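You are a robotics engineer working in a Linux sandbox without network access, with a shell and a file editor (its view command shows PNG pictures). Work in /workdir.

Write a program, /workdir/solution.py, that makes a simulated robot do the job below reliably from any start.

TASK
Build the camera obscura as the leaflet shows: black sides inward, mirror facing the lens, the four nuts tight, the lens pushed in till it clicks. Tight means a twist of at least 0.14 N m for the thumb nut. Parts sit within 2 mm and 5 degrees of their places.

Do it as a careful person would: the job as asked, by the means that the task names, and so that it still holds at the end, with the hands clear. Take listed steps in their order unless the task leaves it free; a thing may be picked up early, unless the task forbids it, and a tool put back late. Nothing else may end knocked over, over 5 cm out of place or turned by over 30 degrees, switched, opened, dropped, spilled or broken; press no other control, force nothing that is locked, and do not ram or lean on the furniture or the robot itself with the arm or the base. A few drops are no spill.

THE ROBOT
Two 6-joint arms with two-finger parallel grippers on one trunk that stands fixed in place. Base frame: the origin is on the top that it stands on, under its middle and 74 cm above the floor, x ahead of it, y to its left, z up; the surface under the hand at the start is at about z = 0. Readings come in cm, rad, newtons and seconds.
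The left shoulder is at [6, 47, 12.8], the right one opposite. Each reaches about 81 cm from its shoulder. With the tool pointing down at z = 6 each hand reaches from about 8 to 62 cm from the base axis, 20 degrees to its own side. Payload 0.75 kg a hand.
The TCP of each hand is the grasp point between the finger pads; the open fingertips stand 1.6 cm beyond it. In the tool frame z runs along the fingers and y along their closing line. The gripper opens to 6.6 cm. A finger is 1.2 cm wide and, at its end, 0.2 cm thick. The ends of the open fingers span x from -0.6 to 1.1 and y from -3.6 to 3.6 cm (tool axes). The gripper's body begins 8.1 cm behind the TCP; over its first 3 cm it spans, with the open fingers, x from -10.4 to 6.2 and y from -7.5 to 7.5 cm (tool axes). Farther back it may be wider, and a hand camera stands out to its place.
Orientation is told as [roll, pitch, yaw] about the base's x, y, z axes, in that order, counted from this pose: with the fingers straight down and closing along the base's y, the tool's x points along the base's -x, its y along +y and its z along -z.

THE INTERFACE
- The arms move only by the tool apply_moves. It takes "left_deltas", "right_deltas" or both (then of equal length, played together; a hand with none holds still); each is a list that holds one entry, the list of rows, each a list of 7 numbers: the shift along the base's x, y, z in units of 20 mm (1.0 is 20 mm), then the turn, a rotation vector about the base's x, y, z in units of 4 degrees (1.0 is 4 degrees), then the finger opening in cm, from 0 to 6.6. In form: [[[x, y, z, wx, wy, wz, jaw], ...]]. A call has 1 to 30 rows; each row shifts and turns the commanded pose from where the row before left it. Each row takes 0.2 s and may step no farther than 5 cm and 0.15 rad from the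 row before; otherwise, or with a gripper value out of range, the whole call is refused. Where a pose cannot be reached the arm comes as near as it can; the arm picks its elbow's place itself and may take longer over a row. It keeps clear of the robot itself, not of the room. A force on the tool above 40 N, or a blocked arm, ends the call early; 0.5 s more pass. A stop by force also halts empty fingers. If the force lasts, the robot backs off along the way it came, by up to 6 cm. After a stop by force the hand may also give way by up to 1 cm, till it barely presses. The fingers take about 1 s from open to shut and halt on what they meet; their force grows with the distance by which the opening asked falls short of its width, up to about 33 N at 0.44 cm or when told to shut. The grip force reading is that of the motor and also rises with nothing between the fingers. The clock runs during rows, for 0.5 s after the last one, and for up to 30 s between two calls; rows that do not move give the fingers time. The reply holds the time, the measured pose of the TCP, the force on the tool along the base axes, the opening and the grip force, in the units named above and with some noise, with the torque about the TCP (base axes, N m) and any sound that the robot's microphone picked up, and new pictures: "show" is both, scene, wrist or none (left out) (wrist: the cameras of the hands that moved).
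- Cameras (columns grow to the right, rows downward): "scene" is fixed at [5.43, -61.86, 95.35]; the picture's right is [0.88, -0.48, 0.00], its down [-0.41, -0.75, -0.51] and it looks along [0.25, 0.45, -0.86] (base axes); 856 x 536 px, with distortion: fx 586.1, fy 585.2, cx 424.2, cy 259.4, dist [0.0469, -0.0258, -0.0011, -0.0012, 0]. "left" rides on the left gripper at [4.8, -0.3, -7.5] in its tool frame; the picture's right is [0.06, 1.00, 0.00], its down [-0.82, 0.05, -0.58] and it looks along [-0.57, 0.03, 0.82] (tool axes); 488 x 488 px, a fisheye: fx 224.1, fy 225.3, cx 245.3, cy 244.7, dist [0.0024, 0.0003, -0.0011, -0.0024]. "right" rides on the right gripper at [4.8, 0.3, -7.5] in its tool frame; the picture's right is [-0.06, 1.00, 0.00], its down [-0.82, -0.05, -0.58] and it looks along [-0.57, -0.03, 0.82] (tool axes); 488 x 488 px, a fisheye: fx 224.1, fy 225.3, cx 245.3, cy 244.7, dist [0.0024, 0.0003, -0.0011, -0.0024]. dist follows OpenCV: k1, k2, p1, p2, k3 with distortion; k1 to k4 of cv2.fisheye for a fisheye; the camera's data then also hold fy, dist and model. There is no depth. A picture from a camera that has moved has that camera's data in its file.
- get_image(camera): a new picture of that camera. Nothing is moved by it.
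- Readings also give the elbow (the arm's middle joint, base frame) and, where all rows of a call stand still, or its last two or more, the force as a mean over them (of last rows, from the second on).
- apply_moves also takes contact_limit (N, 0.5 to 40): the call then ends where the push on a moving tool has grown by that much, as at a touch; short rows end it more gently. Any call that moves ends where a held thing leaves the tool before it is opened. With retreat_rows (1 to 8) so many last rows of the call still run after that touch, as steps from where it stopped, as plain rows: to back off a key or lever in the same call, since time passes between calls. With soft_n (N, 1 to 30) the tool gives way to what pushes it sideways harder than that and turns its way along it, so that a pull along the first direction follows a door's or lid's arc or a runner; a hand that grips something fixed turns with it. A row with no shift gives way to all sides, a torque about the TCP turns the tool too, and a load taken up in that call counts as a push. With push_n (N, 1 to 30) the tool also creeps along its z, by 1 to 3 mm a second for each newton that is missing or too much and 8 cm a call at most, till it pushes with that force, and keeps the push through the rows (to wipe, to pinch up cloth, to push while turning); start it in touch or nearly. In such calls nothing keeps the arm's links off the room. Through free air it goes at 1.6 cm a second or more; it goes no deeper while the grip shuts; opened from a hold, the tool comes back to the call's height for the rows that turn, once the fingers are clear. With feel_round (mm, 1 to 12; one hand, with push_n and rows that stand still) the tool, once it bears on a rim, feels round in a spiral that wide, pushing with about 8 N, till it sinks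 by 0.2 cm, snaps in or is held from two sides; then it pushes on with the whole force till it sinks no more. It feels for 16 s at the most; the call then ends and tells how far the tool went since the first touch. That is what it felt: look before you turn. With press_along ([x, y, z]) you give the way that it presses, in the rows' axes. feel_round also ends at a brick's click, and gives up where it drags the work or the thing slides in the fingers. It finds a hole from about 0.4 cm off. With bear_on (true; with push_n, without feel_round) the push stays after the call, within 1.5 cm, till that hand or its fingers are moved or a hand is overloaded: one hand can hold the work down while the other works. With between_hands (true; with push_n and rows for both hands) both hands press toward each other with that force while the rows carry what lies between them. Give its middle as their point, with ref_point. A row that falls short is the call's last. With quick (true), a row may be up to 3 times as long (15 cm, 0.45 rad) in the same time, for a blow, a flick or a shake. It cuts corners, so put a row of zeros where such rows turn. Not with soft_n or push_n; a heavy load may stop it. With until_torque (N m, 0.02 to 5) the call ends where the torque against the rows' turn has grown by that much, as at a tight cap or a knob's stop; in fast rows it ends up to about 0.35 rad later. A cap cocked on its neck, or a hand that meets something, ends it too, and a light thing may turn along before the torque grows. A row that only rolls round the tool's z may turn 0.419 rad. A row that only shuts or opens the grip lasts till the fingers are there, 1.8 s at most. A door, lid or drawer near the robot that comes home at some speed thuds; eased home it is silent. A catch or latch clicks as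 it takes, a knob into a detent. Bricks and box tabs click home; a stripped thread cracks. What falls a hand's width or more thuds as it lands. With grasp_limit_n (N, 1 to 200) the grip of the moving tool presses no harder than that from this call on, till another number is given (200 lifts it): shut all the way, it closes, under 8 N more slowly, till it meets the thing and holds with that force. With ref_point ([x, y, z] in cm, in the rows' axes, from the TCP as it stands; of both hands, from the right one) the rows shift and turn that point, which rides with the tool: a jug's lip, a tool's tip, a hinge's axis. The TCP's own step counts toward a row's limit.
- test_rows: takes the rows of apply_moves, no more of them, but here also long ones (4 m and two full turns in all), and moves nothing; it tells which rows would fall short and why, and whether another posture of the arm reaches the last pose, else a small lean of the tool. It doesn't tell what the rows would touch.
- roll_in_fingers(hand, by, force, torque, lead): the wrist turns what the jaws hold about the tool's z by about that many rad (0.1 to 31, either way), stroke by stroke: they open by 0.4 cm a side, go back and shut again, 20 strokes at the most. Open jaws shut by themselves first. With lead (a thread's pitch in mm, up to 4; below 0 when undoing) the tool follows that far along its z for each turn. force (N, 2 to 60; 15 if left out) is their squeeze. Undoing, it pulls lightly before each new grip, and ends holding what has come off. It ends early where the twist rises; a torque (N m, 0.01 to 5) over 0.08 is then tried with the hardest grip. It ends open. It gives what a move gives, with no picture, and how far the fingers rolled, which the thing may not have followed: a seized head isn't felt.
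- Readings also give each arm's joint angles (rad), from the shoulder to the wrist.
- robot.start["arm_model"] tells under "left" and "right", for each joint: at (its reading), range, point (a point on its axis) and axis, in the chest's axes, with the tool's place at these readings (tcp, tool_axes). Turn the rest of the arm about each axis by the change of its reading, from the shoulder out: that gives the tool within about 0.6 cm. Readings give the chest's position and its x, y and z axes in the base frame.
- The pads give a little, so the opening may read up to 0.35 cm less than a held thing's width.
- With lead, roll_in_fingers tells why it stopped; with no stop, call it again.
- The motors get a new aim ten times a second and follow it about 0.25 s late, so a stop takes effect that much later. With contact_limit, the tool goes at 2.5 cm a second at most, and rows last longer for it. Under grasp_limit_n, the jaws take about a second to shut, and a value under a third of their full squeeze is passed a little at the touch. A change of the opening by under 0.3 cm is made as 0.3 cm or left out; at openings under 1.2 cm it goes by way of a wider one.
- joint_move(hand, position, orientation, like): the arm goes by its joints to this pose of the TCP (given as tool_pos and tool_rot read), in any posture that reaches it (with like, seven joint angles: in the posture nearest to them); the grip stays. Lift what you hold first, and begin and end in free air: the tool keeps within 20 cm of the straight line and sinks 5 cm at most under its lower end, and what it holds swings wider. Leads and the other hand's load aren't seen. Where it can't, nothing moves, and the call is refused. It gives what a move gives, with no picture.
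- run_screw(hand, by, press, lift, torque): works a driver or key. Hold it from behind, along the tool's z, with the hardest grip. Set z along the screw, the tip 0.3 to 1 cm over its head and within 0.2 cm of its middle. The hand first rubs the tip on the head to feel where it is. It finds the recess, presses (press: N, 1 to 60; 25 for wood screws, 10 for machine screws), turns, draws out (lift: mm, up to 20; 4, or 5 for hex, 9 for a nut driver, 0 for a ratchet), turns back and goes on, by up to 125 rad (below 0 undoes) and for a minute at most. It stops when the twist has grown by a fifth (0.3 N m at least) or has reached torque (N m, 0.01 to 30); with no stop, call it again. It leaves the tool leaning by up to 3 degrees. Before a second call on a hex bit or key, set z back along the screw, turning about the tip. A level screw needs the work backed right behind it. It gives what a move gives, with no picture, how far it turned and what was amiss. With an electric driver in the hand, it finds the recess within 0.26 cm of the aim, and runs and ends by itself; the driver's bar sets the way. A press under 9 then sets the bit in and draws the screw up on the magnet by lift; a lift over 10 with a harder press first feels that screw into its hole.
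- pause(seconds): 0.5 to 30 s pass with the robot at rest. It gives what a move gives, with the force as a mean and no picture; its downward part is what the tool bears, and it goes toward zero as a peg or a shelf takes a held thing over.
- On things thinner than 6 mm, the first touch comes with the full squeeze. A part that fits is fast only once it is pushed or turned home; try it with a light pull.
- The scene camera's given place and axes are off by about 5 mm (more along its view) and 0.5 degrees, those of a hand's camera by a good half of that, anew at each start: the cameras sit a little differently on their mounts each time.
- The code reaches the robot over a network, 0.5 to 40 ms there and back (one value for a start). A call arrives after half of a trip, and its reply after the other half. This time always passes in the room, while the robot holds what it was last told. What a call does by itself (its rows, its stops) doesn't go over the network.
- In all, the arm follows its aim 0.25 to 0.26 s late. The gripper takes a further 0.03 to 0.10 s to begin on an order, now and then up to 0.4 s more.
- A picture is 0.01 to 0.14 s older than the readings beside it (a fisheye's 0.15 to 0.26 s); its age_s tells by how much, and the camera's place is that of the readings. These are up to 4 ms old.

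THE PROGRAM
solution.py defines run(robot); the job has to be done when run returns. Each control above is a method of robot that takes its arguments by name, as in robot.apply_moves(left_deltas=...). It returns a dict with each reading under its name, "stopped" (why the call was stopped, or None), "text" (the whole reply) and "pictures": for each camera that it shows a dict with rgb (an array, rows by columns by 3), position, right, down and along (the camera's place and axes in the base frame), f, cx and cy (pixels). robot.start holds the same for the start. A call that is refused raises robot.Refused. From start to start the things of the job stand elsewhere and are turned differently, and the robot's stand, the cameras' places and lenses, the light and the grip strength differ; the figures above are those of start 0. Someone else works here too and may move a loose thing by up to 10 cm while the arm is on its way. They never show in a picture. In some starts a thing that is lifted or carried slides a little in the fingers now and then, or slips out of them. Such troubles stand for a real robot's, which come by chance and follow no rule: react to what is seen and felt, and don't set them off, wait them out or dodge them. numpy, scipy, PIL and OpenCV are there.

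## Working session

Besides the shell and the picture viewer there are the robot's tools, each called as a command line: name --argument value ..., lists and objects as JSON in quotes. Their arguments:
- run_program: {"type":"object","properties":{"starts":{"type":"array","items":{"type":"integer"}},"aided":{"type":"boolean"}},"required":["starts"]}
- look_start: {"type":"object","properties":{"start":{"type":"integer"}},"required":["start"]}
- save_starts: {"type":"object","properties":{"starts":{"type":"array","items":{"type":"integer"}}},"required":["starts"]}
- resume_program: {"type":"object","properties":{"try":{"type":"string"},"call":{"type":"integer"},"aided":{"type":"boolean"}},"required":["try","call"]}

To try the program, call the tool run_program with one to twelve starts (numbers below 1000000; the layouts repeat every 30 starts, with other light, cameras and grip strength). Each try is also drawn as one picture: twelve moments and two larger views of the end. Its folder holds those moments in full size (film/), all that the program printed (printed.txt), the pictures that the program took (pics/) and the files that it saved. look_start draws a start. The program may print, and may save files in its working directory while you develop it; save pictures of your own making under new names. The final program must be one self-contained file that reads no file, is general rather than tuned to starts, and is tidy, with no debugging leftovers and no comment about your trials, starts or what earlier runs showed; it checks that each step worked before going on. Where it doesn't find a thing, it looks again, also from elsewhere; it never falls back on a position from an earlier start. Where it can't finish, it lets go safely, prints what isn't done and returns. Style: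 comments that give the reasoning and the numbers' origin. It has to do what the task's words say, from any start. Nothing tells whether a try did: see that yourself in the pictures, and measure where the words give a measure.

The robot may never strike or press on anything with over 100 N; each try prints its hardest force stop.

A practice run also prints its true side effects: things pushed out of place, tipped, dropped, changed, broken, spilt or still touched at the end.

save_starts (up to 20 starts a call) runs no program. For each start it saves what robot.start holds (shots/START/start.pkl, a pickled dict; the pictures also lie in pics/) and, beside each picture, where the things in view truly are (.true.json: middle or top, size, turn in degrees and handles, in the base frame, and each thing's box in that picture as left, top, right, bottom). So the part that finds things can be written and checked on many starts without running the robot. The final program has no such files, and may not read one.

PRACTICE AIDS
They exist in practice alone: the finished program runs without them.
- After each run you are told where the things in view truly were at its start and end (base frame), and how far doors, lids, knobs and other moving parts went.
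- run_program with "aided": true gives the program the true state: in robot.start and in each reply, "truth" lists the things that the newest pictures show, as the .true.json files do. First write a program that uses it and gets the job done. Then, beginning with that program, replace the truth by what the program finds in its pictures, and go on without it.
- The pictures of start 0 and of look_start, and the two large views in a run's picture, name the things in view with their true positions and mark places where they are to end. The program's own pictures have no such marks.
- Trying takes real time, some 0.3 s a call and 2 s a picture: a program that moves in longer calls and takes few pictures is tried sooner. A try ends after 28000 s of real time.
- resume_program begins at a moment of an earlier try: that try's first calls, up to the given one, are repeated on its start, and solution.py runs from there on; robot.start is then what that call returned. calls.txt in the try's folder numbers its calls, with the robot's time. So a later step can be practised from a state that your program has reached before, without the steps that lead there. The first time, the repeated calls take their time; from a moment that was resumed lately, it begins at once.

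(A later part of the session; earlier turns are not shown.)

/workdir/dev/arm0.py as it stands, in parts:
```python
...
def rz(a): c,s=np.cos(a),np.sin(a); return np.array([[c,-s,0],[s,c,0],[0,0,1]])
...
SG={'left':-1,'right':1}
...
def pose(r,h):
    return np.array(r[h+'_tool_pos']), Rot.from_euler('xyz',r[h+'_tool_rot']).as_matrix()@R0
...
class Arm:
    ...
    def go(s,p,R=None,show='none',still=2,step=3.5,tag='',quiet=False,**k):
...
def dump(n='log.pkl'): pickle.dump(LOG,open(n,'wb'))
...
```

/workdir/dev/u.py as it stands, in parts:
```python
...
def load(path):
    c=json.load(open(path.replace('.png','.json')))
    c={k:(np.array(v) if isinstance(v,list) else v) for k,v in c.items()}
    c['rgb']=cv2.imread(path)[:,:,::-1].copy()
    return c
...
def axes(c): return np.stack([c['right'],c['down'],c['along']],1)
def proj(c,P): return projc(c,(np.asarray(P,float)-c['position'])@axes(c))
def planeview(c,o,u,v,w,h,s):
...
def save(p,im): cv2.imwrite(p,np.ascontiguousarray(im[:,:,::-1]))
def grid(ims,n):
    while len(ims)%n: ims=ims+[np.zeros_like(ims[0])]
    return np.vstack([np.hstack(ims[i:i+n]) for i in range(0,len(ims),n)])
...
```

```bash
cd /workdir; d=$(ls -d runs/* | tail -1); echo $d; cut -c6-130 $d/printed.txt | head -42 | sed 's/None//; s/  */ /g'
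```

```text
runs/007_start3
 cmd [33. 40. 22.] err [0.06 0.06 0.26] [-0.173 0.515 0.173] [7.0, -2.6, 3.8] 2.4
 cmd [ 28. -12. 19.] err [ 0.1 0.03 -0.69] [-1.016 0.791 -0.398] [6.5, 9.2, 2.7] 3.9
 zero cmd [ 28. -12. 19.] err [ 0.09 0.03 -0.69] [-1.016 0.791 -0.398] [6.9, 8.6, 2.1] 4.6
 zero cmd [ 28. -12. 19.] err [ 0.08 0.02 -0.69] [-1.016 0.791 -0.398] [5.0, 7.9, 1.9] 5.3
 zero cmd [ 28. -12. 19.] err [ 0.07 0.01 -0.69] [-1.016 0.791 -0.398] [5.0, 8.3, 1.5] 6.0
 zero cmd [ 28. -12. 19.] err [ 0.06 0.01 -0.69] [-1.016 0.791 -0.398] [5.5, 7.4, 2.1] 6.7
 zero cmd [ 28. -12. 19.] err [ 0.05 0. -0.68] [-1.016 0.791 -0.398] [5.4, 7.5, 1.6] 7.4
 zero cmd [ 28. -12. 19.] err [ 0.03 -0.01 -0.69] [-1.016 0.791 -0.398] [4.3, 6.1, 1.3] 8.2
 zero cmd [ 28. -12. 19.] err [ 0.03 -0.02 -0.68] [-1.016 0.791 -0.398] [4.3, 6.8, 1.5] 8.9
 zero cmd [ 28. -12. 19.] err [ 0.02 -0.02 -0.68] [-1.016 0.791 -0.398] [4.4, 7.0, 1.8] 9.6
 zero cmd [ 28. -12. 19.] err [ 0.01 -0.02 -0.67] [-0.996 0.737 -0.399] [5.0, 6.1, 0.4] 10.3
 zero cmd [ 28. -12. 19.] err [ 0.01 -0.03 -0.66] [-0.996 0.737 -0.399] [4.3, 5.7, 0.8] 11.0
 zero cmd [ 28. -12. 19.] err [ 0. -0.03 -0.66] [-0.996 0.737 -0.399] [3.6, 6.0, 0.6] 11.7
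 zero cmd [ 28. -12. 19.] err [ 0. -0.03 -0.65] [-0.997 0.736 -0.284] [2.9, 5.3, 0.8] 12.4
 zero cmd [ 28. -12. 19.] err [-0.01 -0.03 -0.64] [-0.997 0.736 -0.284] [5.1, 4.2, 1.4] 13.1
 zero cmd [ 28. -12. 19.] err [ 0. -0.04 -0.62] [-0.997 0.736 -0.284] [3.1, 5.4, 1.0] 13.9
 zero10 cmd [ 28. -12. 19.] err [-0.02 -0.04 -0.59] [-0.904 0.648 -0.285] [3.2, 5.1, 1.0] 16.6
 zero10 cmd [ 28. -12. 19.] err [-0.03 -0.04 -0.55] [-0.904 0.648 -0.285] [1.7, 4.2, 0.4] 19.3
 zero10 cmd [ 28. -12. 19.] err [-0.04 -0.04 -0.52] [-0.757 0.579 -0.287] [2.4, 3.3, 0.1] 22.0
 x+ cmd [ 28.05 -12. 19. ] err [-0.09 -0.04 -0.51] [-0.757 0.579 -0.287] [1.9, 3.9, 0.3] 22.7
 x+ cmd [ 28.1 -12. 19. ] err [-0.13 -0.02 -0.5 ] [-0.758 0.579 -0.172] [-0.2, 0.1, -1.7] 23.4
 x+ cmd [ 28.15 -12. 19. ] err [-0.18 -0.02 -0.49] [-0.758 0.579 -0.172] [-0.3, 0.0, -2.3] 24.1
 x+ cmd [ 28.2 -12. 19. ] err [-0.22 -0.01 -0.47] [-0.758 0.579 -0.172] [0.1, 0.3, -1.0] 24.9
 x+ cmd [ 28.25 -12. 19. ] err [-0.23 -0.03 -0.45] [-0.719 0.47 -0.115] [0.1, 0.6, -1.5] 25.6
 x+ cmd [ 28.3 -12. 19. ] err [-0.24 -0.07 -0.42] [-0.612 0.51 -0.116] [-0.4, -0.2, -1.2] 26.3
 x+ cmd [ 28.35 -12. 19. ] err [-0.24 -0.09 -0.4 ] [-0.612 0.51 -0.116] [-0.1, -0.3, -2.3] 27.0
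 x+ cmd [ 28.4 -12. 19. ] err [-0.26 -0.11 -0.41] [-0.612 0.51 -0.116] [-0.7, -1.0, -2.5] 27.7
 x+ cmd [ 28.45 -12. 19. ] err [-0.29 -0.11 -0.4 ] [-0.612 0.51 -0.116] [-2.6, -1.8, -2.6] 28.4
 x+ cmd [ 28.5 -12. 19. ] err [-0.22 -0.15 -0.37] [-0.572 0.402 -0.116] [-2.6, -3.1, -3.7] 29.1
 x+ cmd [ 28.55 -12. 19. ] err [-0.25 -0.15 -0.34] [-0.465 0.441 -0.117] [-3.6, -3.9, -2.8] 29.8
 x+ cmd [ 28.6 -12. 19. ] err [-0.29 -0.14 -0.32] [-0.465 0.441 -0.117] [-2.3, -2.3, -3.7] 30.6
 x- cmd [ 28.55 -12. 19. ] err [-0.25 -0.11 -0.3 ] [-0.445 0.387 -0.117] [-2.5, -2.1, -1.7] 31.3
 x- cmd [ 28.5 -12. 19. ] err [-0.16 -0.12 -0.28] [-0.445 0.387 -0.117] [-2.1, -1.9, -2.1] 32.0
 x- cmd [ 28.45 -12. 19. ] err [-0.11 -0.12 -0.26] [-0.391 0.407 -0.117] [-1.7, -1.7, -2.5] 32.7
 x- cmd [ 28.4 -12. 19. ] err [-0.06 -0.13 -0.23] [-0.391 0.407 -0.117] [-0.6, -1.2, -2.0] 33.4
 x- cmd [ 28.35 -12. 19. ] err [-0.01 -0.12 -0.22] [-0.352 0.299 -0.06 ] [-1.1, -2.1, -2.5] 34.1
 x- cmd [ 28.3 -12. 19. ] err [ 0.04 -0.12 -0.2 ] [-0.352 0.299 -0.06 ] [1.0, -0.8, -0.5] 34.8
 x- cmd [ 28.25 -12. 19. ] err [ 0.08 -0.11 -0.2 ] [-0.352 0.299 -0.06 ] [1.3, 2.7, -0.2] 35.5
 x- cmd [ 28.2 -12. 19. ] err [ 0.05 -0.05 -0.2 ] [-0.352 0.299 -0.06 ] [2.1, 3.5, 0.5] 36.3
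 x- cmd [ 28.15 -12. 19. ] err [ 0.1 -0.05 -0.2 ] [-0.352 0.299 -0.06 ] [3.2, 3.1, 0.9] 37.0
 x- cmd [ 28.1 -12. 19. ] err [ 0.14 -0.05 -0.2 ] [-0.352 0.299 -0.06 ] [1.1, 3.3, 0.0] 37.7
 x- cmd [ 28.05 -12. 19. ] err [ 0.11 -0.02 -0.2 ] [-0.352 0.299 -0.06 ] [2.0, 2.5, 0.9] 38.4
```

```bash
cd /workdir
cat > dev/vis.py <<'E'
import numpy as np, cv2
from scipy.spatial.transform import Rotation as Rot
np.set_printoptions(precision=3,suppress=True,linewidth=200)

def frame(p=(0,0,0),R=np.eye(3)):
    T=np.eye(4); T[:3,:3]=R; T[:3,3]=p; return T
def turn(v): return cv2.Rodrigues(np.asarray(v,float))[0]
def rotvec(R): return Rot.from_matrix(R).as_rotvec()
def flat(x,y,yaw,z=0): return frame((x,y,z),turn((0,0,yaw)))
def inv(T): return frame(-T[:3,:3].T@T[:3,3],T[:3,:3].T)
def at(T,P): return np.asarray(P,float)@T[:3,:3].T+T[:3,3]
def unit(v): return v/(np.linalg.norm(v,axis=-1,keepdims=True)+1e-12)
def twist(v): return frame(v[:3],turn(v[3:]))
def untwist(T): return np.r_[T[:3,3],rotvec(T[:3,:3])]

TABLE,WOOD,BRASS,BLACK,PANE,HOLE,ANY=range(7)
TINT=np.array([[1,1,1],[.62,.42,.36],[.75,.6,.25],[.2,.21,.25],[.95,1.,1.15],[.15,.1,.08],[0,0,0]])
AXES={'z':np.eye(3),'x':np.eye(3)[:,[1,2,0]],'y':np.eye(3)[:,[2,0,1]]}

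class Prism:
    def __init__(s,outline,lo,hi,stuff,axis='z',faces=None,edges=True):
        A=AXES[axis]; o=np.array(outline,float); k=len(o)
        low=np.c_[o,np.full(k,lo)]@A.T; high=np.c_[o,np.full(k,hi)]@A.T
        n=unit(np.cross(np.roll(low,-1,0)-low,A[:,2]))
        n*=np.sign(n[0]@(low[0]-low.mean(0)))
        s.normals=np.vstack([n,-A[:,2],A[:,2]])
        s.offsets=np.r_[(n*low).sum(1),-lo,hi]
        s.stuff=np.full(k+2,stuff)
        for d,m in (faces or ()):
            s.stuff[np.argmax(s.normals@d)]=m
        s.lines=[(a,b) for A_,B_ in ((low,np.roll(low,-1,0)),(high,np.roll(high,-1,0)),(low,high)) for a,b in zip(A_,B_)] if edges else []
        s.corners=np.vstack([low,high])
    def hit(s,o,d):
        den=d@s.normals.T
        t=(s.offsets-s.normals@o)/np.where(np.abs(den)<1e-9,1e-9,den)
        enter=np.where(den<0,t,-np.inf); i=enter.argmax(1); near=enter[np.arange(len(d)),i]
        ok=(near>0)&(near<np.where(den>=0,t,np.inf).min(1))
        return np.where(ok,near,np.inf),s.normals[i],s.stuff[i]
    def curves(s,eye): return [np.array(l) for l in s.lines]
def box(x,y,z,stuff,**k):
    x,y=[(-a,a) if np.isscalar(a) else a for a in (x,y)]
    return Prism([(x[0],y[0]),(x[1],y[0]),(x[1],y[1]),(x[0],y[1])],*z,stuff,**k)
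class Cyl:
    def __init__(s,centre,r,lo,hi,stuff,axis='z',faces=None):
        s.A=AXES[axis]; s.c=np.array(centre,float); s.r,s.lo,s.hi=r,lo,hi; s.stuff=np.array(faces or (stuff,)*3)
        a=np.linspace(0,2*np.pi,25); s.ring=s.c+r*np.c_[np.cos(a),np.sin(a)]
        s.corners=np.vstack([s.lift(s.ring[::3],z) for z in (lo,hi)])
    def lift(s,uv,z): return np.c_[uv,np.broadcast_to(z,len(uv))]@s.A.T
    def hit(s,o,d):
        o=o@s.A-np.r_[s.c,0]; d=d@s.A
        a=(d[:,:2]**2).sum(1)+1e-12; b=d[:,:2]@o[:2]; disc=b*b-a*(o[:2]@o[:2]-s.r**2); root=np.sqrt(np.maximum(disc,0))
        dz=np.where(np.abs(d[:,2])<1e-9,1e-9,d[:,2]); t0,t1=(s.lo-o[2])/dz,(s.hi-o[2])/dz
        side,cap=(-b-root)/a,np.minimum(t0,t1); near=np.maximum(side,cap)
        ok=(disc>0)&(near>0)&(near<np.minimum((-b+root)/a,np.maximum(t0,t1)))
        n=np.where((side>cap)[:,None],(o+near[:,None]*d)*[1,1,0]/s.r,np.outer(-np.sign(dz),[0,0,1]))
        return np.where(ok,near,np.inf),n@s.A.T,s.stuff[np.where(side>cap,0,np.where(dz>0,1,2))]
    def curves(s,eye):
        out=[s.lift(s.ring,z) for z in (s.lo,s.hi)]
        e=(eye@s.A)[:2]-s.c; d=np.hypot(*e)
        if d>s.r*1.2 and s.hi-s.lo>.1:
            for sg in (1,-1):
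                a=np.arctan2(e[1],e[0])+sg*np.arccos(s.r/d); uv=s.c+s.r*np.array([np.cos(a),np.sin(a)])
                out.append(s.lift([uv,uv],[s.lo,s.hi]))
        return out
def rim(cx,inner,outer,z,stuff):
    return [box((cx-outer,cx+outer),y,z,stuff) for y in ((-outer,-inner),(inner,outer))]+\
           [box((cx+a,cx+b),inner,z,stuff) for a,b in ((-outer,-inner),(inner,outer))]

class View:
    def __init__(s,pic):
        s.pic=pic; s.f=np.array([pic['f'],pic['fy']]); s.c=np.array([pic['cx'],pic['cy']]); s.k=np.array(pic['dist'])
        U,_,Vt=np.linalg.svd(np.stack([pic['right'],pic['down'],pic['along']],1))
        s.read=frame(pic['position'],U@Vt); s.T=s.read.copy()
        rgb=pic['rgb'].astype(np.float32)
        px=rgb[::4,::4].reshape(-1,3); g=px.sum(1); bright=px[g>np.percentile(g,75)]
        s.img=rgb/np.median(bright,0)
    def pixels(s,X):
        r=np.hypot(X[...,0],X[...,1])+1e-9; th=np.arctan2(r,X[...,2]); t2=th*th; k=s.k
        return X[...,:2]*(th*(1+t2*(k[0]+t2*(k[1]+t2*(k[2]+t2*k[3]))))/r)[...,None]*s.f+s.c
    def project(s,P): return s.pixels(at(inv(s.T),P))
    def rays(s,uv):
        m=(uv-s.c)/s.f; d=np.linalg.norm(m,axis=-1)+1e-9; th=d.copy(); k=s.k
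        for _ in range(3):
            t2=np.minimum(th*th,2); th=d/(1+t2*(k[0]+t2*(k[1]+t2*(k[2]+t2*k[3]))))
        return np.concatenate([m*(np.sin(th)/d)[...,None],np.cos(th)[...,None]],-1)@s.T[:3,:3].T
    def sample(s,uv,img=None):
        uv=uv.astype(np.float32)
        return cv2.remap(s.img if img is None else img,uv[...,0],uv[...,1],cv2.INTER_LINEAR)

def cast(bodies,eye,rays):
    depth=np.full(len(rays),np.inf); normal=np.tile([0,0,1.],(len(rays),1)); stuff=np.full(len(rays),TABLE); who=np.full(len(rays),-1)
    for i,(solids,T) in enumerate(bodies):
        o=at(inv(T),eye); d=rays@T[:3,:3]
        for s in solids:
            t,n,m=s.hit(o,d); c=t<depth
            depth[c],normal[c],stuff[c],who[c]=t[c],n[c]@T[:3,:3].T,m[c],i
    return depth,normal,stuff,who

def spread(curve,count):
    seg=np.diff(curve,axis=0); u=(np.arange(count)+.5)/count*len(seg); i=u.astype(int)
    return curve[i]+(u-i)[:,None]*seg[i],unit(seg[i])

def edges(view,solids,T,others=(),gap=3.,keep=None):
    eye=at(inv(T),view.T[:3,3]); P=[];D=[];counts=[]
    for s in solids:
        for c in s.curves(eye):
            n=int(np.linalg.norm(np.diff(view.project(at(T,c)),axis=0),axis=1).sum()/gap+.5)
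            n=min(n,80); counts.append(n)
            if n: p,d=spread(c,n); P.append(p); D.append(d)
    P,D=np.vstack(P),np.vstack(D); W=at(T,P)
    uv=view.project(W); t=unit(view.project(at(T,P+.01*D))-uv); n=np.c_[-t[:,1],t[:,0]]
    rays=view.rays(np.vstack([uv-.4*n,uv+.4*n]))
    depth,normal,stuff,who=[a.reshape(2,len(P),*a.shape[1:]) for a in cast([(solids,T),*others],view.T[:3,3],rays)]
    dist=np.linalg.norm(W-view.T[:3,3],axis=1)
    # seen: nothing lies clearly in front of it on either side, and it bounds one of its own faces
    front=(dist-depth)>.03*dist
    own=(who==0)
    seen=~front.all(0)&~(front&~own).any(0)&(own&(np.abs(depth-dist)<.03*dist)).any(0)
    d=np.where(np.isfinite(depth),depth,1e3)
    crease=((normal[0]*normal[1]).sum(1)<.8)|(np.abs(d[0]-d[1])>.04*dist)
    seen&=((stuff[0]!=stuff[1])|crease)&(np.linalg.norm(uv-243.5,axis=1)<238)
    shade=.75+.25*normal[...,2:]
    step=TINT[stuff[1]]*shade[1]-TINT[stuff[0]]*shade[0]
    step[(stuff==ANY).any(0)]=0
    idx=np.nonzero(seen)[0]
    return dict(P=P[seen],uv=uv[seen],n=n[seen],step=step[seen],stuff=stuff[:,seen],idx=idx,counts=counts)

def match(view,e,reach):
    s=np.arange(-reach-1.5,reach+1.51,.5); n=e['n']; t=np.c_[n[:,1],-n[:,0]]
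    line=e['uv'][:,None]+s[None,:,None]*n[:,None]
    prof=sum(view.sample(line+k*t[:,None]) for k in (-1,0,1))/3
    g=prof[:,3:]-prof[:,:-3]; s=(s[3:]+s[:-3])/2
    size=np.linalg.norm(e['step'],axis=1)
    signed=(g*unit(e['step'])[:,None]).sum(2)
    resp=np.where((size>.2)[:,None],signed,np.linalg.norm(g,axis=2))
    mid=resp[:,1:-1]; peak=(mid>=resp[:,:-2])&(mid>resp[:,2:])&(mid>.03)
    want=np.maximum(.35*size,.08)[:,None]
    score=np.where(peak,mid/(np.abs(mid)+want)*np.exp(-.5*(s[1:-1]/reach*1.2)**2),0)
    i=score.argmax(1); r=np.arange(len(i)); a,b,c=resp[r,i],resp[r,i+1],resp[r,i+2]
    off=s[i+1]+.25*(a-c)/np.minimum(a-2*b+c,-1e-6)
    w=np.where(score[r,i]>0,b/(np.abs(b)+want[:,0]),0)*np.where(size>.2,1,.4)
    return np.where(w>0,off,0),w

def jacobian(view,X,n):
    """d(pixel along n)/d(camera-frame point)"""
    u=view.pixels(X)
    return np.stack([((view.pixels(X+1e-4*e)-u)*n).sum(1)/1e-4 for e in np.eye(3)],1)

def fit_view(view,bodies,others=(),reaches=(12,8,5,3,2,1.5),sig=(2,2,2,.1,.1,.1)):
    T0=view.T.copy()
    for reach in reaches:
        E=[edges(view,s,T,[b for b in bodies if b[0] is not s or b[1] is not T]+list(others)) for s,T in bodies]
        M=[match(view,e,reach) for e in E]
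        W=np.vstack([at(T,e['P']) for e,(s,T) in zip(E,bodies)]); n=np.vstack([e['n'] for e in E])
        goal=np.concatenate([(e['uv']*e['n']).sum(1)+m[0] for e,m in zip(E,M)]); w0=np.concatenate([m[1] for m in M])
        for it in range(6):
            X=at(inv(view.T),W); r=goal-(view.pixels(X)*n).sum(1); G=jacobian(view,X,n)
            J=-np.c_[G,np.cross(X,G)]; sc=max(.4,reach*.6*.7**it); w=w0/(1+(r/sc)**2)
            L=np.diag(1/np.square(sig))
            d=np.linalg.solve(J.T@(J*w[:,None])+L,J.T@(w*r)-L@untwist(inv(T0)@view.T))
            view.T=view.T@twist(d)
    return np.mean((np.abs(r)<.8)&(w0>0)),np.sqrt((w*r*r).sum()/w.sum())

def overlay(view,bodies,others=(),zoom=3,crop=True,size=None):
    E=[edges(view,s,T,[b for b in bodies if b[0] is not s or b[1] is not T]+list(others)) for s,T in bodies]
    uv=np.vstack([e['uv'] for e in E])
    lo,hi=(np.maximum(uv.min(0)-10,0).astype(int),np.minimum(uv.max(0)+10,487).astype(int)) if crop and len(uv) else (np.array([0,0]),np.array([488,488]))
    if size: zoom=size/(hi-lo).max()
    im=cv2.resize(view.pic['rgb'][lo[1]:hi[1],lo[0]:hi[0]],None,fx=zoom,fy=zoom,interpolation=cv2.INTER_CUBIC)
    for e in E:
        if not len(e['uv']): continue
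        off,w=match(view,e,2)
        for p,o,ww in zip(e['uv'],off,w):
            q=(p-lo+.5)*zoom-.5
            cv2.circle(im,tuple(np.round(q*16).astype(int)),16,(0,255,0) if ww>0 and abs(o)<.7 else (0,120,255) if ww>0 else (255,0,0),-1,cv2.LINE_AA,4)
    if size:
        out=np.zeros((size,size,3),np.uint8); h,w=min(size,im.shape[0]),min(size,im.shape[1]); out[:h,:w]=im[:h,:w]; return out
    return im
E
cat > dev/t1.py <<'E'
from vis import *
import pickle,u,time
L=pickle.load(open('../runs/005_start0/log.pkl','rb'))
def V(tag): return [View(r['pictures'][r['hand']]) for r in L if r['tag']==tag]
def base(p):
    return [box(9.5,6.4,(0,p['h']),WOOD),box(p['fx'],p['fy'],(p['h'],p['h']+.01),BLACK),*rim(p['cx'],p['i'],p['o'],(p['h'],p['h']+p['rh']),BRASS),
      *[Cyl((a*p['rx'],b*p['ry']),p['r'],p['h'],11,BRASS) for a in (1,-1) for b in (1,-1)]]
p=dict(h=1.2,fx=6.1,fy=3.7,cx=2.2,i=2.8,o=3.1,rh=.3,rx=7.2,ry=4.3,r=.25)
B=[(base(p),flat(25.4,-7.8,np.radians(-3)))]
ims=[]
for v in V('base'):
    t=time.time(); print(fit_view(v,B,reaches=(20,14,10,8,5,3,2,1.5)),time.time()-t); d=untwist(inv(v.read)@v.T); print(d[:3],np.degrees(d[3:]))
    ims.append(overlay(v,B,size=500))
u.save('a.png',u.grid(ims,3))
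E
cd dev; python3 t1.py
```

```text
(np.float64(0.5200945626477541), np.float64(0.39648985966920236)) 0.20820307731628418
[-0.867  0.902  1.09 ] [ 0.647  1.469 -3.721]
(np.float64(0.5542553191489362), np.float64(0.4805772214987538)) 0.1571674346923828
[-0.059  0.385  0.606] [-1.224 -0.382 -4.605]
(np.float64(0.5360169491525424), np.float64(0.41750482129861904)) 0.12515592575073242
[-0.492  0.165 -0.121] [ 2.943  0.188 -3.79 ]
(np.float64(0.40402969247083775), np.float64(0.3983226030960521)) 0.1619396209716797
[-0.655  0.182 -0.114] [ 3.158  0.83  -3.963]
(np.float64(0.5498392282958199), np.float64(0.3976751513039516)) 0.12279295921325684
[-0.08  -0.359 -0.565] [ 2.896  3.845 -1.59 ]
(np.float64(0.5124716553287982), np.float64(0.37763942047706806)) 0.12039852142333984
[-0.578 -1.938 -0.527] [-0.623  5.231 -0.296]
```

View /workdir/dev/a.png

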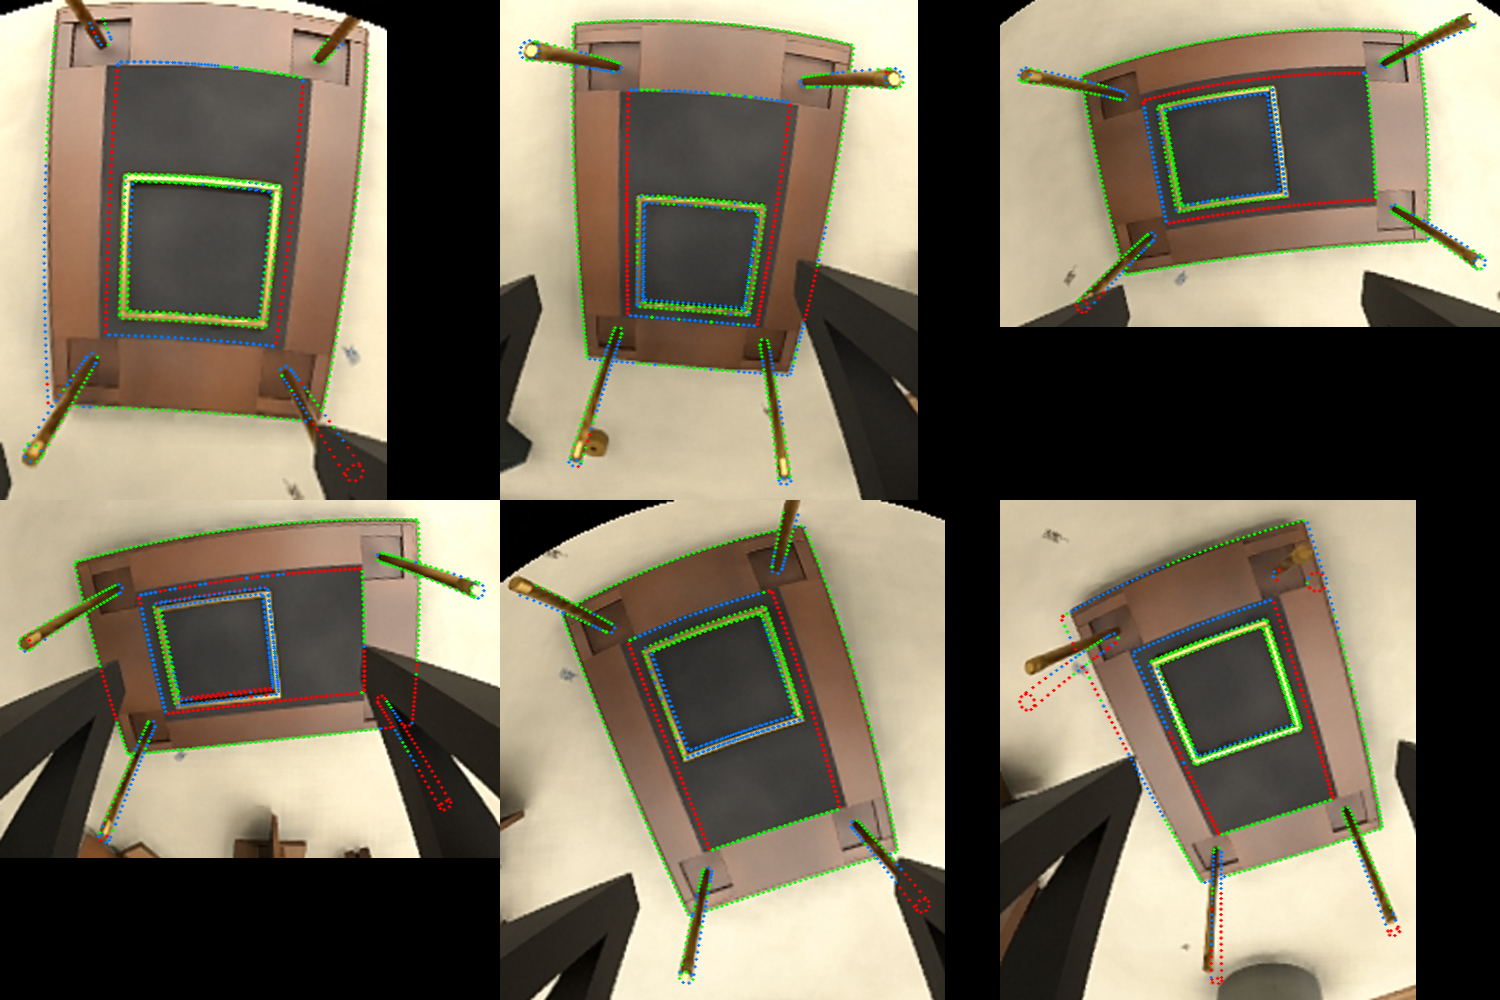

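```bash
cd /workdir; cat > solution.py <<'E'
import sys; sys.path.insert(0,'/workdir/dev')
from arm0 import *
def run(robot):
    L=Arm(robot,'left'); R=Arm(robot,'right')
    L.go([48,50,20],E(0,0,0),quiet=True); L.go([48,50,6],quiet=True)
    for j in (6.6,5.5,4.4,3.3,2.2,1.2,0):
        L.jaw=j; r=L.go(L.p,still=7,show='wrist',tag='jaw',quiet=True); print(r['left_finger_gap'],r['left_grip_force'])
    L.jaw=6.6; L.go([48,50,20],quiet=True)
    # base from many postures, both arms
    c=np.array([18.8,-1.8,0])
    L.go([25,35,22],quiet=True)
    for A,ys in ((R,(-30,20,70,120,170)),(L,(30,-20,-70,-120,-170))):
        for y in ys:
            for z,b,tx,ty in ((15,0,0,0),(20,4,0,15),(16,3,12,-15)):
                Rm=E(tx,ty,y)
                A.go(c+[0,0,z]+rz(np.radians(y))@[-b,0,0],Rm,show='wrist',still=3,tag='base',quiet=True)
        A.go([25,35*-SG[A.h],22],E(0,0,0),quiet=True)
    c=np.array([19.6,-34.3,0])
    for y in (-80,-20,40,100,160):
        R.go(c+[0,0,10.5]+rz(np.radians(y))@[-3,0,0],E(0,0,y),show='wrist',still=3,tag='mirror',quiet=True)
    R.go([25,-35,22],E(0,0,0),quiet=True)
    # the hands look at each other
    for yl in (0,-90):
        L.go([25,7,20],E(0,0,yl),quiet=True)
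        R.go([25,-13,22],E(0,-35,90),show='wrist',still=3,tag='hand',quiet=True)
    dump()
E
```

```text
(no output)
```

run_program --starts '[3]'

```text
start 3: the program ran to its end; ended at 126 s after 52 calls; force stops 0; side effects: none; picture: runs/008_start3/film.png
truly, at the start (base frame, cm): camera base middle [18.8, -1.8, 5.5], turned -87.0 degrees; mirror block middle [19.6, -34.3, 3.1], turned -83.0 degrees; grooved post middle [35.3, 26.0, 4.0], turned -70.0 degrees; grooved post middle [15.1, 27.5, 4.0], turned 111.0 degrees; grooved post middle [40.4, 22.2, 4.0], turned 61.0 degrees; grooved post middle [8.1, 29.2, 4.0], turned -19.0 degrees; side panel middle [15.0, 16.2, 4.6], turned -57.0 degrees; side panel middle [25.0, 18.9, 4.6], turned -59.0 degrees; end panel middle [32.1, 33.5, 4.6], turned -93.0 degrees; lens board middle [21.3, 36.1, 4.6], turned -104.0 degrees; top plate middle [1.9, -16.2, 1.4], turned -72.0 degrees; frosted screen middle [30.0, -49.8, 0.7], turned -44.0 degrees; viewing hood middle [41.3, 0.1, 2.8], turned 3.0 degrees; thumb nut middle [36.3, 8.0, 0.6], turned 74.0 degrees; thumb nut middle [47.6, -18.1, 0.6], turned -162.0 degrees; thumb nut middle [40.3, -35.9, 0.6], turned 31.0 degrees
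truly, at the end (base frame, cm): camera base middle [18.8, -1.8, 5.5], turned -87.0 degrees; mirror block middle [19.6, -34.3, 3.1], turned -83.0 degrees; grooved post middle [35.3, 26.0, 4.0], turned -70.0 degrees; grooved post middle [15.1, 27.5, 4.0], turned 111.0 degrees; grooved post middle [40.4, 22.2, 4.0], turned 61.0 degrees; grooved post middle [8.1, 29.2, 4.0], turned -19.0 degrees; side panel middle [15.0, 16.2, 4.6], turned -57.0 degrees; side panel middle [25.0, 18.9, 4.6], turned -59.0 degrees; end panel middle [32.1, 33.5, 4.6], turned -93.0 degrees; lens board middle [21.3, 36.1, 4.6], turned -104.0 degrees; top plate middle [1.9, -16.2, 1.4], turned -72.0 degrees; frosted screen middle [30.0, -49.8, 0.7], turned -44.0 degrees; viewing hood middle [41.3, 0.1, 2.8], turned 3.0 degrees; thumb nut middle [36.3, 8.0, 0.6], turned 74.0 degrees; thumb nut middle [47.6, -18.1, 0.6], turned -162.0 degrees; thumb nut middle [40.3, -35.9, 0.6], turned 31.0 degrees
6.6 0.1
5.5 0.1
4.39 0.1
3.3 0.1
2.21 0.0
1.2 0.1
0.0 25.9
unreachable [16.202 -3.3   16.   ]
```

```bash
cd /workdir; d=$(ls -d runs/* | tail -1); echo $d; cd dev; python3 -c "
from u import *
import pickle
L=pickle.load(open('../$d/log.pkl','rb'))
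def P(tag): return [r['pictures'][r['hand']]['rgb'] for r in L if r['tag']==tag]
j=P('jaw')
save('a.png',grid([j[0],j[3],j[6]]+P('hand')+P('mirror')[1:2],3))
"
```

```text
runs/008_start3
```

View /workdir/dev/a.png

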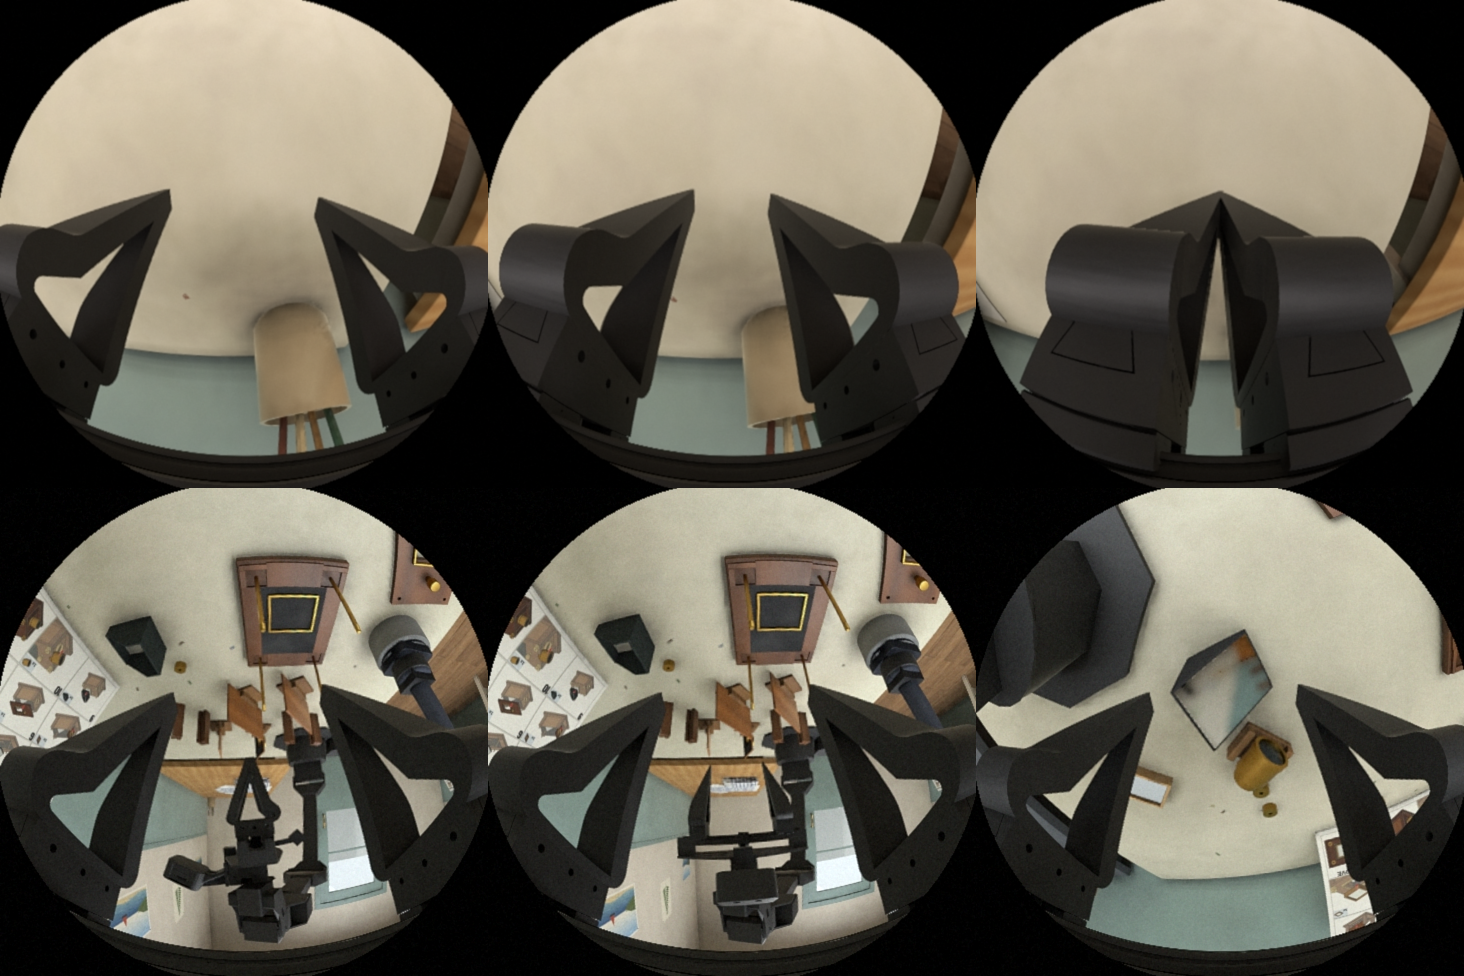

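```bash
cd /workdir/dev; cat > t2.py <<'E'
from vis import *
import pickle,u,time
from arm0 import pose
L=pickle.load(open('../runs/008_start3/log.pkl','rb'))
J=[r for r in L if r['tag']=='jaw']
# visual hull of one finger in finger coordinates
xs=np.arange(-4,4.5,.05); zs=np.arange(-8.5,2.5,.05); ys=np.arange(-.3,4,.1)
X,Y,Z=np.meshgrid(xs,ys,zs,indexing='ij'); occ=np.ones(X.shape,bool)
for r in J:
    v=View(r['pictures']['left']); T=frame(*pose(r,'left')); v.T=inv(T)@v.read
    dark=(v.img.mean(2)<.42).astype(np.float32)
    for sg in (1,-1):
        uv=v.project(np.stack([X,sg*(Y+r['left_finger_gap']/2),Z],-1)).reshape(len(xs),-1,2)
        m=v.sample(uv,dark).reshape(X.shape)>.5
        out=(np.linalg.norm(uv-243.5,axis=-1)>240).reshape(X.shape)
        occ&=m|out
print(v.T)
ims=[]
for y in (0,.2,.5,1,1.5,2.5):
    im=np.dstack([occ[:,np.argmin(abs(ys-y))].T*200]*3).astype(np.uint8)
    for k in range(-8,3): im[int(round((k+8.5)/.05))]=(255,0,0) if k==0 else (80,80,160)
    for k in range(-4,5): im[:,int(round((k+4)/.05))]=(255,0,0) if k==0 else (80,80,160)
    ims.append(cv2.resize(im,None,fx=1.4,fy=1.4,interpolation=0))
top=np.hstack(ims)
H=[r for r in L if r['tag']=='hand']
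a=[cv2.resize(r['pictures']['right']['rgb'][255:420,160:340],None,fx=3.96,fy=3.96,interpolation=cv2.INTER_CUBIC) for r in H]
b=np.hstack(a); b=np.clip((b/255.)**.6*255,0,255).astype(np.uint8); w=min(b.shape[1],top.shape[1])
u.save('a.png',np.vstack([top[:,:w],b[:,:w]]))
E
python3 t2.py
```

```text
[[ 0.059 -0.816 -0.575  4.765]
 [ 0.998  0.048  0.033 -0.238]
 [ 0.001 -0.576  0.818 -7.507]
 [ 0.     0.     0.     1.   ]]
```

View /workdir/dev/a.png

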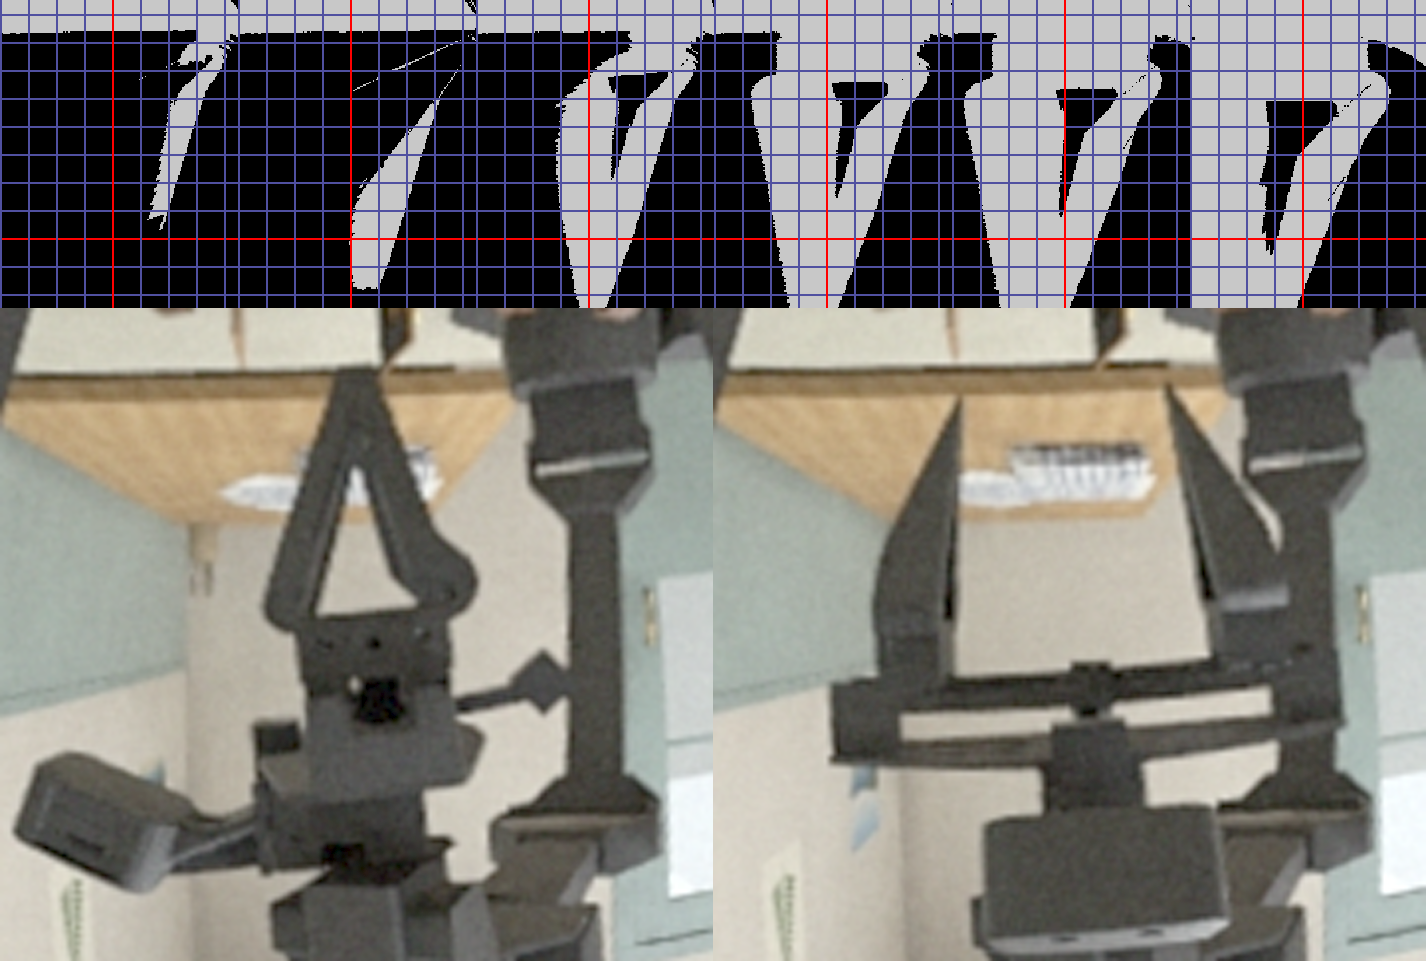

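```bash
cd /workdir/dev; python3 - <<'E'
s=open('vis.py').read()
a=s.index('class Prism:'); b=s.index('    def hit(s,o,d):\n        den')
s=s[:a]+'''class Prism:
    def __init__(s,outline,lo,hi,stuff,axis='z',faces=None,edges=True,top=None):
        A=AXES[axis]; k=len(outline)
        low=np.c_[outline,np.full(k,lo)]@A.T; high=np.c_[outline if top is None else top,np.full(k,hi)]@A.T
        n=unit(np.cross(np.roll(low,-1,0)-low,high-low))
        n*=np.sign(n[0]@(low[0]-low.mean(0)))
        s.normals=np.vstack([n,-A[:,2],A[:,2]])
        s.offsets=np.r_[(n*low).sum(1),-lo,hi]
        s.stuff=np.full(k+2,stuff)
        for d,m in (faces or ()):
            s.stuff[np.argmax(s.normals@d)]=m
        s.lines=[(a,b) for A_,B_ in ((low,np.roll(low,-1,0)),(high,np.roll(high,-1,0)),(low,high)) for a,b in zip(A_,B_)] if edges else []
        s.corners=np.vstack([low,high])
'''+s[b:]
s+='''
def rect(x0,x1,y0,y1): return [(x0,y0),(x1,y0),(x1,y1),(x0,y1)]
FP=dict(a0=-.5,a1=.6,b0=0,b1=.2,c0=-2.2,c1=2.5,d0=.3,d1=2.,z=1.6)
def fingers(gap,p=FP):
    out=[]
    for sg in (1,-1):
        def R(x0,x1,y0,y1): return rect(x0,x1,sg*(gap/2+y0),sg*(gap/2+y1))
        out+=[Prism(R(p['c0'],p['c1'],p['d0'],p['d1']),-4.3,p['z'],BLACK,top=R(p['a0'],p['a1'],p['b0'],p['b1'])),
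              Prism(R(-2.5,3.45,.2,2.5),-8.2,-4.6,ANY,edges=False,top=R(-2.5,3.3,.2,2.3))]
    return out+[box((-4,3),8,(-11,-7.9),ANY,edges=False)]
'''
open('vis.py','w').write(s)
E
cat > cal.py <<'E'
from vis import *
import pickle,u,time
from arm0 import pose
def views(run,tag):
    out=[]
    for r in pickle.load(open(f'../runs/{run}/log.pkl','rb')):
        if r and r['tag']==tag: out.append(mkview(r,r['hand']))
    return out
def mkview(r,h):
    v=View(r['pictures'][h]); v.tool=frame(*pose(r,h)); v.gap=r[h+'_finger_gap']; v.mount=inv(v.tool)@v.read; v.r=r; v.hand=h
    return v
def hand(v): return (fingers(v.gap),v.T@inv(v.mount))
def samples(solids,eye,counts):
    cs=[c for s in solids for c in s.curves(eye)]
    if len(cs)!=len(counts): return None
    return np.vstack([spread(c,n)[0] for c,n in zip(cs,counts) if n])
def calibrate(build,p,free,Vs,Ts,reaches=(3,2,2,1.5,1.5,1.5),sig=(2,2,2,.1,.1,.1),others=lambda v:[hand(v)],gap=2.,psig=.5):
    p=dict(p); m=len(free); T0=[v.T.copy() for v in Vs]
    for reach in reaches:
        data=[]
        for v,T in zip(Vs,Ts):
            S=build(p,v); e=edges(v,S,T,others(v),gap=gap); off,w=match(v,e,reach); eye=at(inv(T),v.T[:3,3]); dP=[]
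            for k in free:
                q=samples(build(dict(p,**{k:p[k]+1e-4}),v),eye,e['counts'])
                dP.append((q[e['idx']]-e['P'])/1e-4 if q is not None else 0*e['P'])
            data.append((e,(e['uv']*e['n']).sum(1)+off,w,np.array(dP)))
        x=np.zeros(m)
        for it in range(5):
            H=np.zeros((m+6*len(Vs),)*2); g=np.zeros(len(H)); rs=[]
            H[:m,:m]+=np.eye(m)/psig**2; g[:m]-=x/psig**2
            for i,(v,T,(e,goal,w0,dP)) in enumerate(zip(Vs,Ts,data)):
                M=inv(v.T)@T; X=at(M,e['P']+np.tensordot(x,dP,1)); r=goal-(v.pixels(X)*e['n']).sum(1); G=jacobian(v,X,e['n'])
                J=np.c_[((dP@M[:3,:3].T)*G).sum(2).T,-G,-np.cross(X,G)]; sc=max(.4,reach*.6*.7**it); w=w0/(1+(r/sc)**2)
                ix=np.r_[:m,m+6*i:m+6*i+6]; H[np.ix_(ix,ix)]+=J.T@(J*w[:,None]); g[ix]+=J.T@(w*r)
                Lm=np.diag(1/np.square(sig)); s_=slice(m+6*i,m+6*i+6); H[s_,s_]+=Lm; g[s_]-=Lm@untwist(inv(T0[i])@v.T); rs.append(np.mean((np.abs(r)<.7)&(w0>0)))
            d=np.linalg.solve(H,g); x+=d[:m]
            for i,v in enumerate(Vs): v.T=v.T@twist(d[m+6*i:m+6*i+6])
        for k,dx in zip(free,x): p[k]+=dx
    C=np.sqrt(np.diag(np.linalg.inv(H)))[:m]
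    print(' '.join(f'{k}={p[k]:.3f}({c:.3f})' for k,c in zip(free,C))); print(np.round(rs,2))
    return p
E
cat > t3.py <<'E'
from cal import *
Vs=views('008_start3','jaw')[:-1]
for s in range(30):
    r=pickle.load(open(f'../shots/{s}/start.pkl','rb'))
    for h in ('left','right'): Vs.append(mkview(r,h))
for v in Vs: v.T=v.mount.copy()
p=calibrate(lambda p,v:fingers(v.gap,p),FP,['a0','a1','b1','c0','c1','d0','d1'],Vs,[np.eye(4)]*len(Vs),reaches=(14,10,6,4,3,2,2,1.5),sig=(.3,.3,.3,.005,.005,.005),others=lambda v:[])
D=np.array([np.r_[v.T[:3,3]-v.mount[:3,3],np.degrees(rotvec(v.T[:3,:3]@v.mount[:3,:3].T))] for v in Vs])
print(D[:12]); print(D[6:].mean(0),D[6:].std(0)); print(np.array([v.T[:3,3] for v in Vs[6::2]]).std(0),np.array([v.mount[:3,3] for v in Vs[6::2]]).std(0))
u.save('a.png',u.grid([overlay(v,[(fingers(v.gap,p),np.eye(4))],size=700)[:330] for v in (Vs[0],Vs[4],Vs[9],Vs[20])],2))
E
python3 t3.py
```

```text
a0=-0.156(0.166) a1=0.889(0.079) b1=0.005(0.104) c0=-1.324(0.058) c1=2.751(0.040) d0=0.091(0.024) d1=0.091(0.024)
[0.13 0.12 0.07 0.09 0.04 0.06 0.15 0.12 0.12 0.12 0.12 0.14 0.15 0.16 0.14 0.15 0.13 0.1  0.17 0.18 0.13 0.11 0.12 0.1  0.12 0.2  0.18 0.14 0.14 0.09 0.14 0.13 0.24 0.15 0.16 0.14 0.12 0.12 0.17
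 0.17 0.11 0.11 0.11 0.14 0.13 0.11 0.11 0.15 0.09 0.12 0.13 0.1  0.15 0.14 0.13 0.09 0.14 0.12 0.16 0.18 0.16 0.12 0.21 0.14 0.15 0.11]
[[-0.321  0.062  0.286  0.012 -0.002 -0.03 ]
 [-0.414  0.052  0.428  0.065  0.001 -0.111]
 [-0.57   0.133  0.582  0.03   0.006 -0.054]
 [-0.782  0.139  0.967  0.09   0.019 -0.189]
 [-0.553  0.316  0.176 -0.017 -0.018  0.015]
 [-0.708  0.301  0.109 -0.018 -0.032 -0.146]
 [-0.169  0.065  0.129  0.096 -0.004 -0.178]
 [-0.127  0.245  0.099 -0.051 -0.005  0.015]
 [ 0.094 -0.006  0.103  0.103  0.006 -0.138]
 [-0.033 -0.06  -0.19  -0.019 -0.008  0.046]
 [ 0.078 -0.011 -0.05   0.074  0.    -0.1  ]
 [-0.051 -0.181 -0.083 -0.087 -0.008  0.177]]
[ 0.055  0.04  -0.124  0.002 -0.003 -0.011] [0.187 0.152 0.25  0.078 0.01  0.111]
[0.192 0.156 0.25 ] [0.041 0.032 0.047]
```

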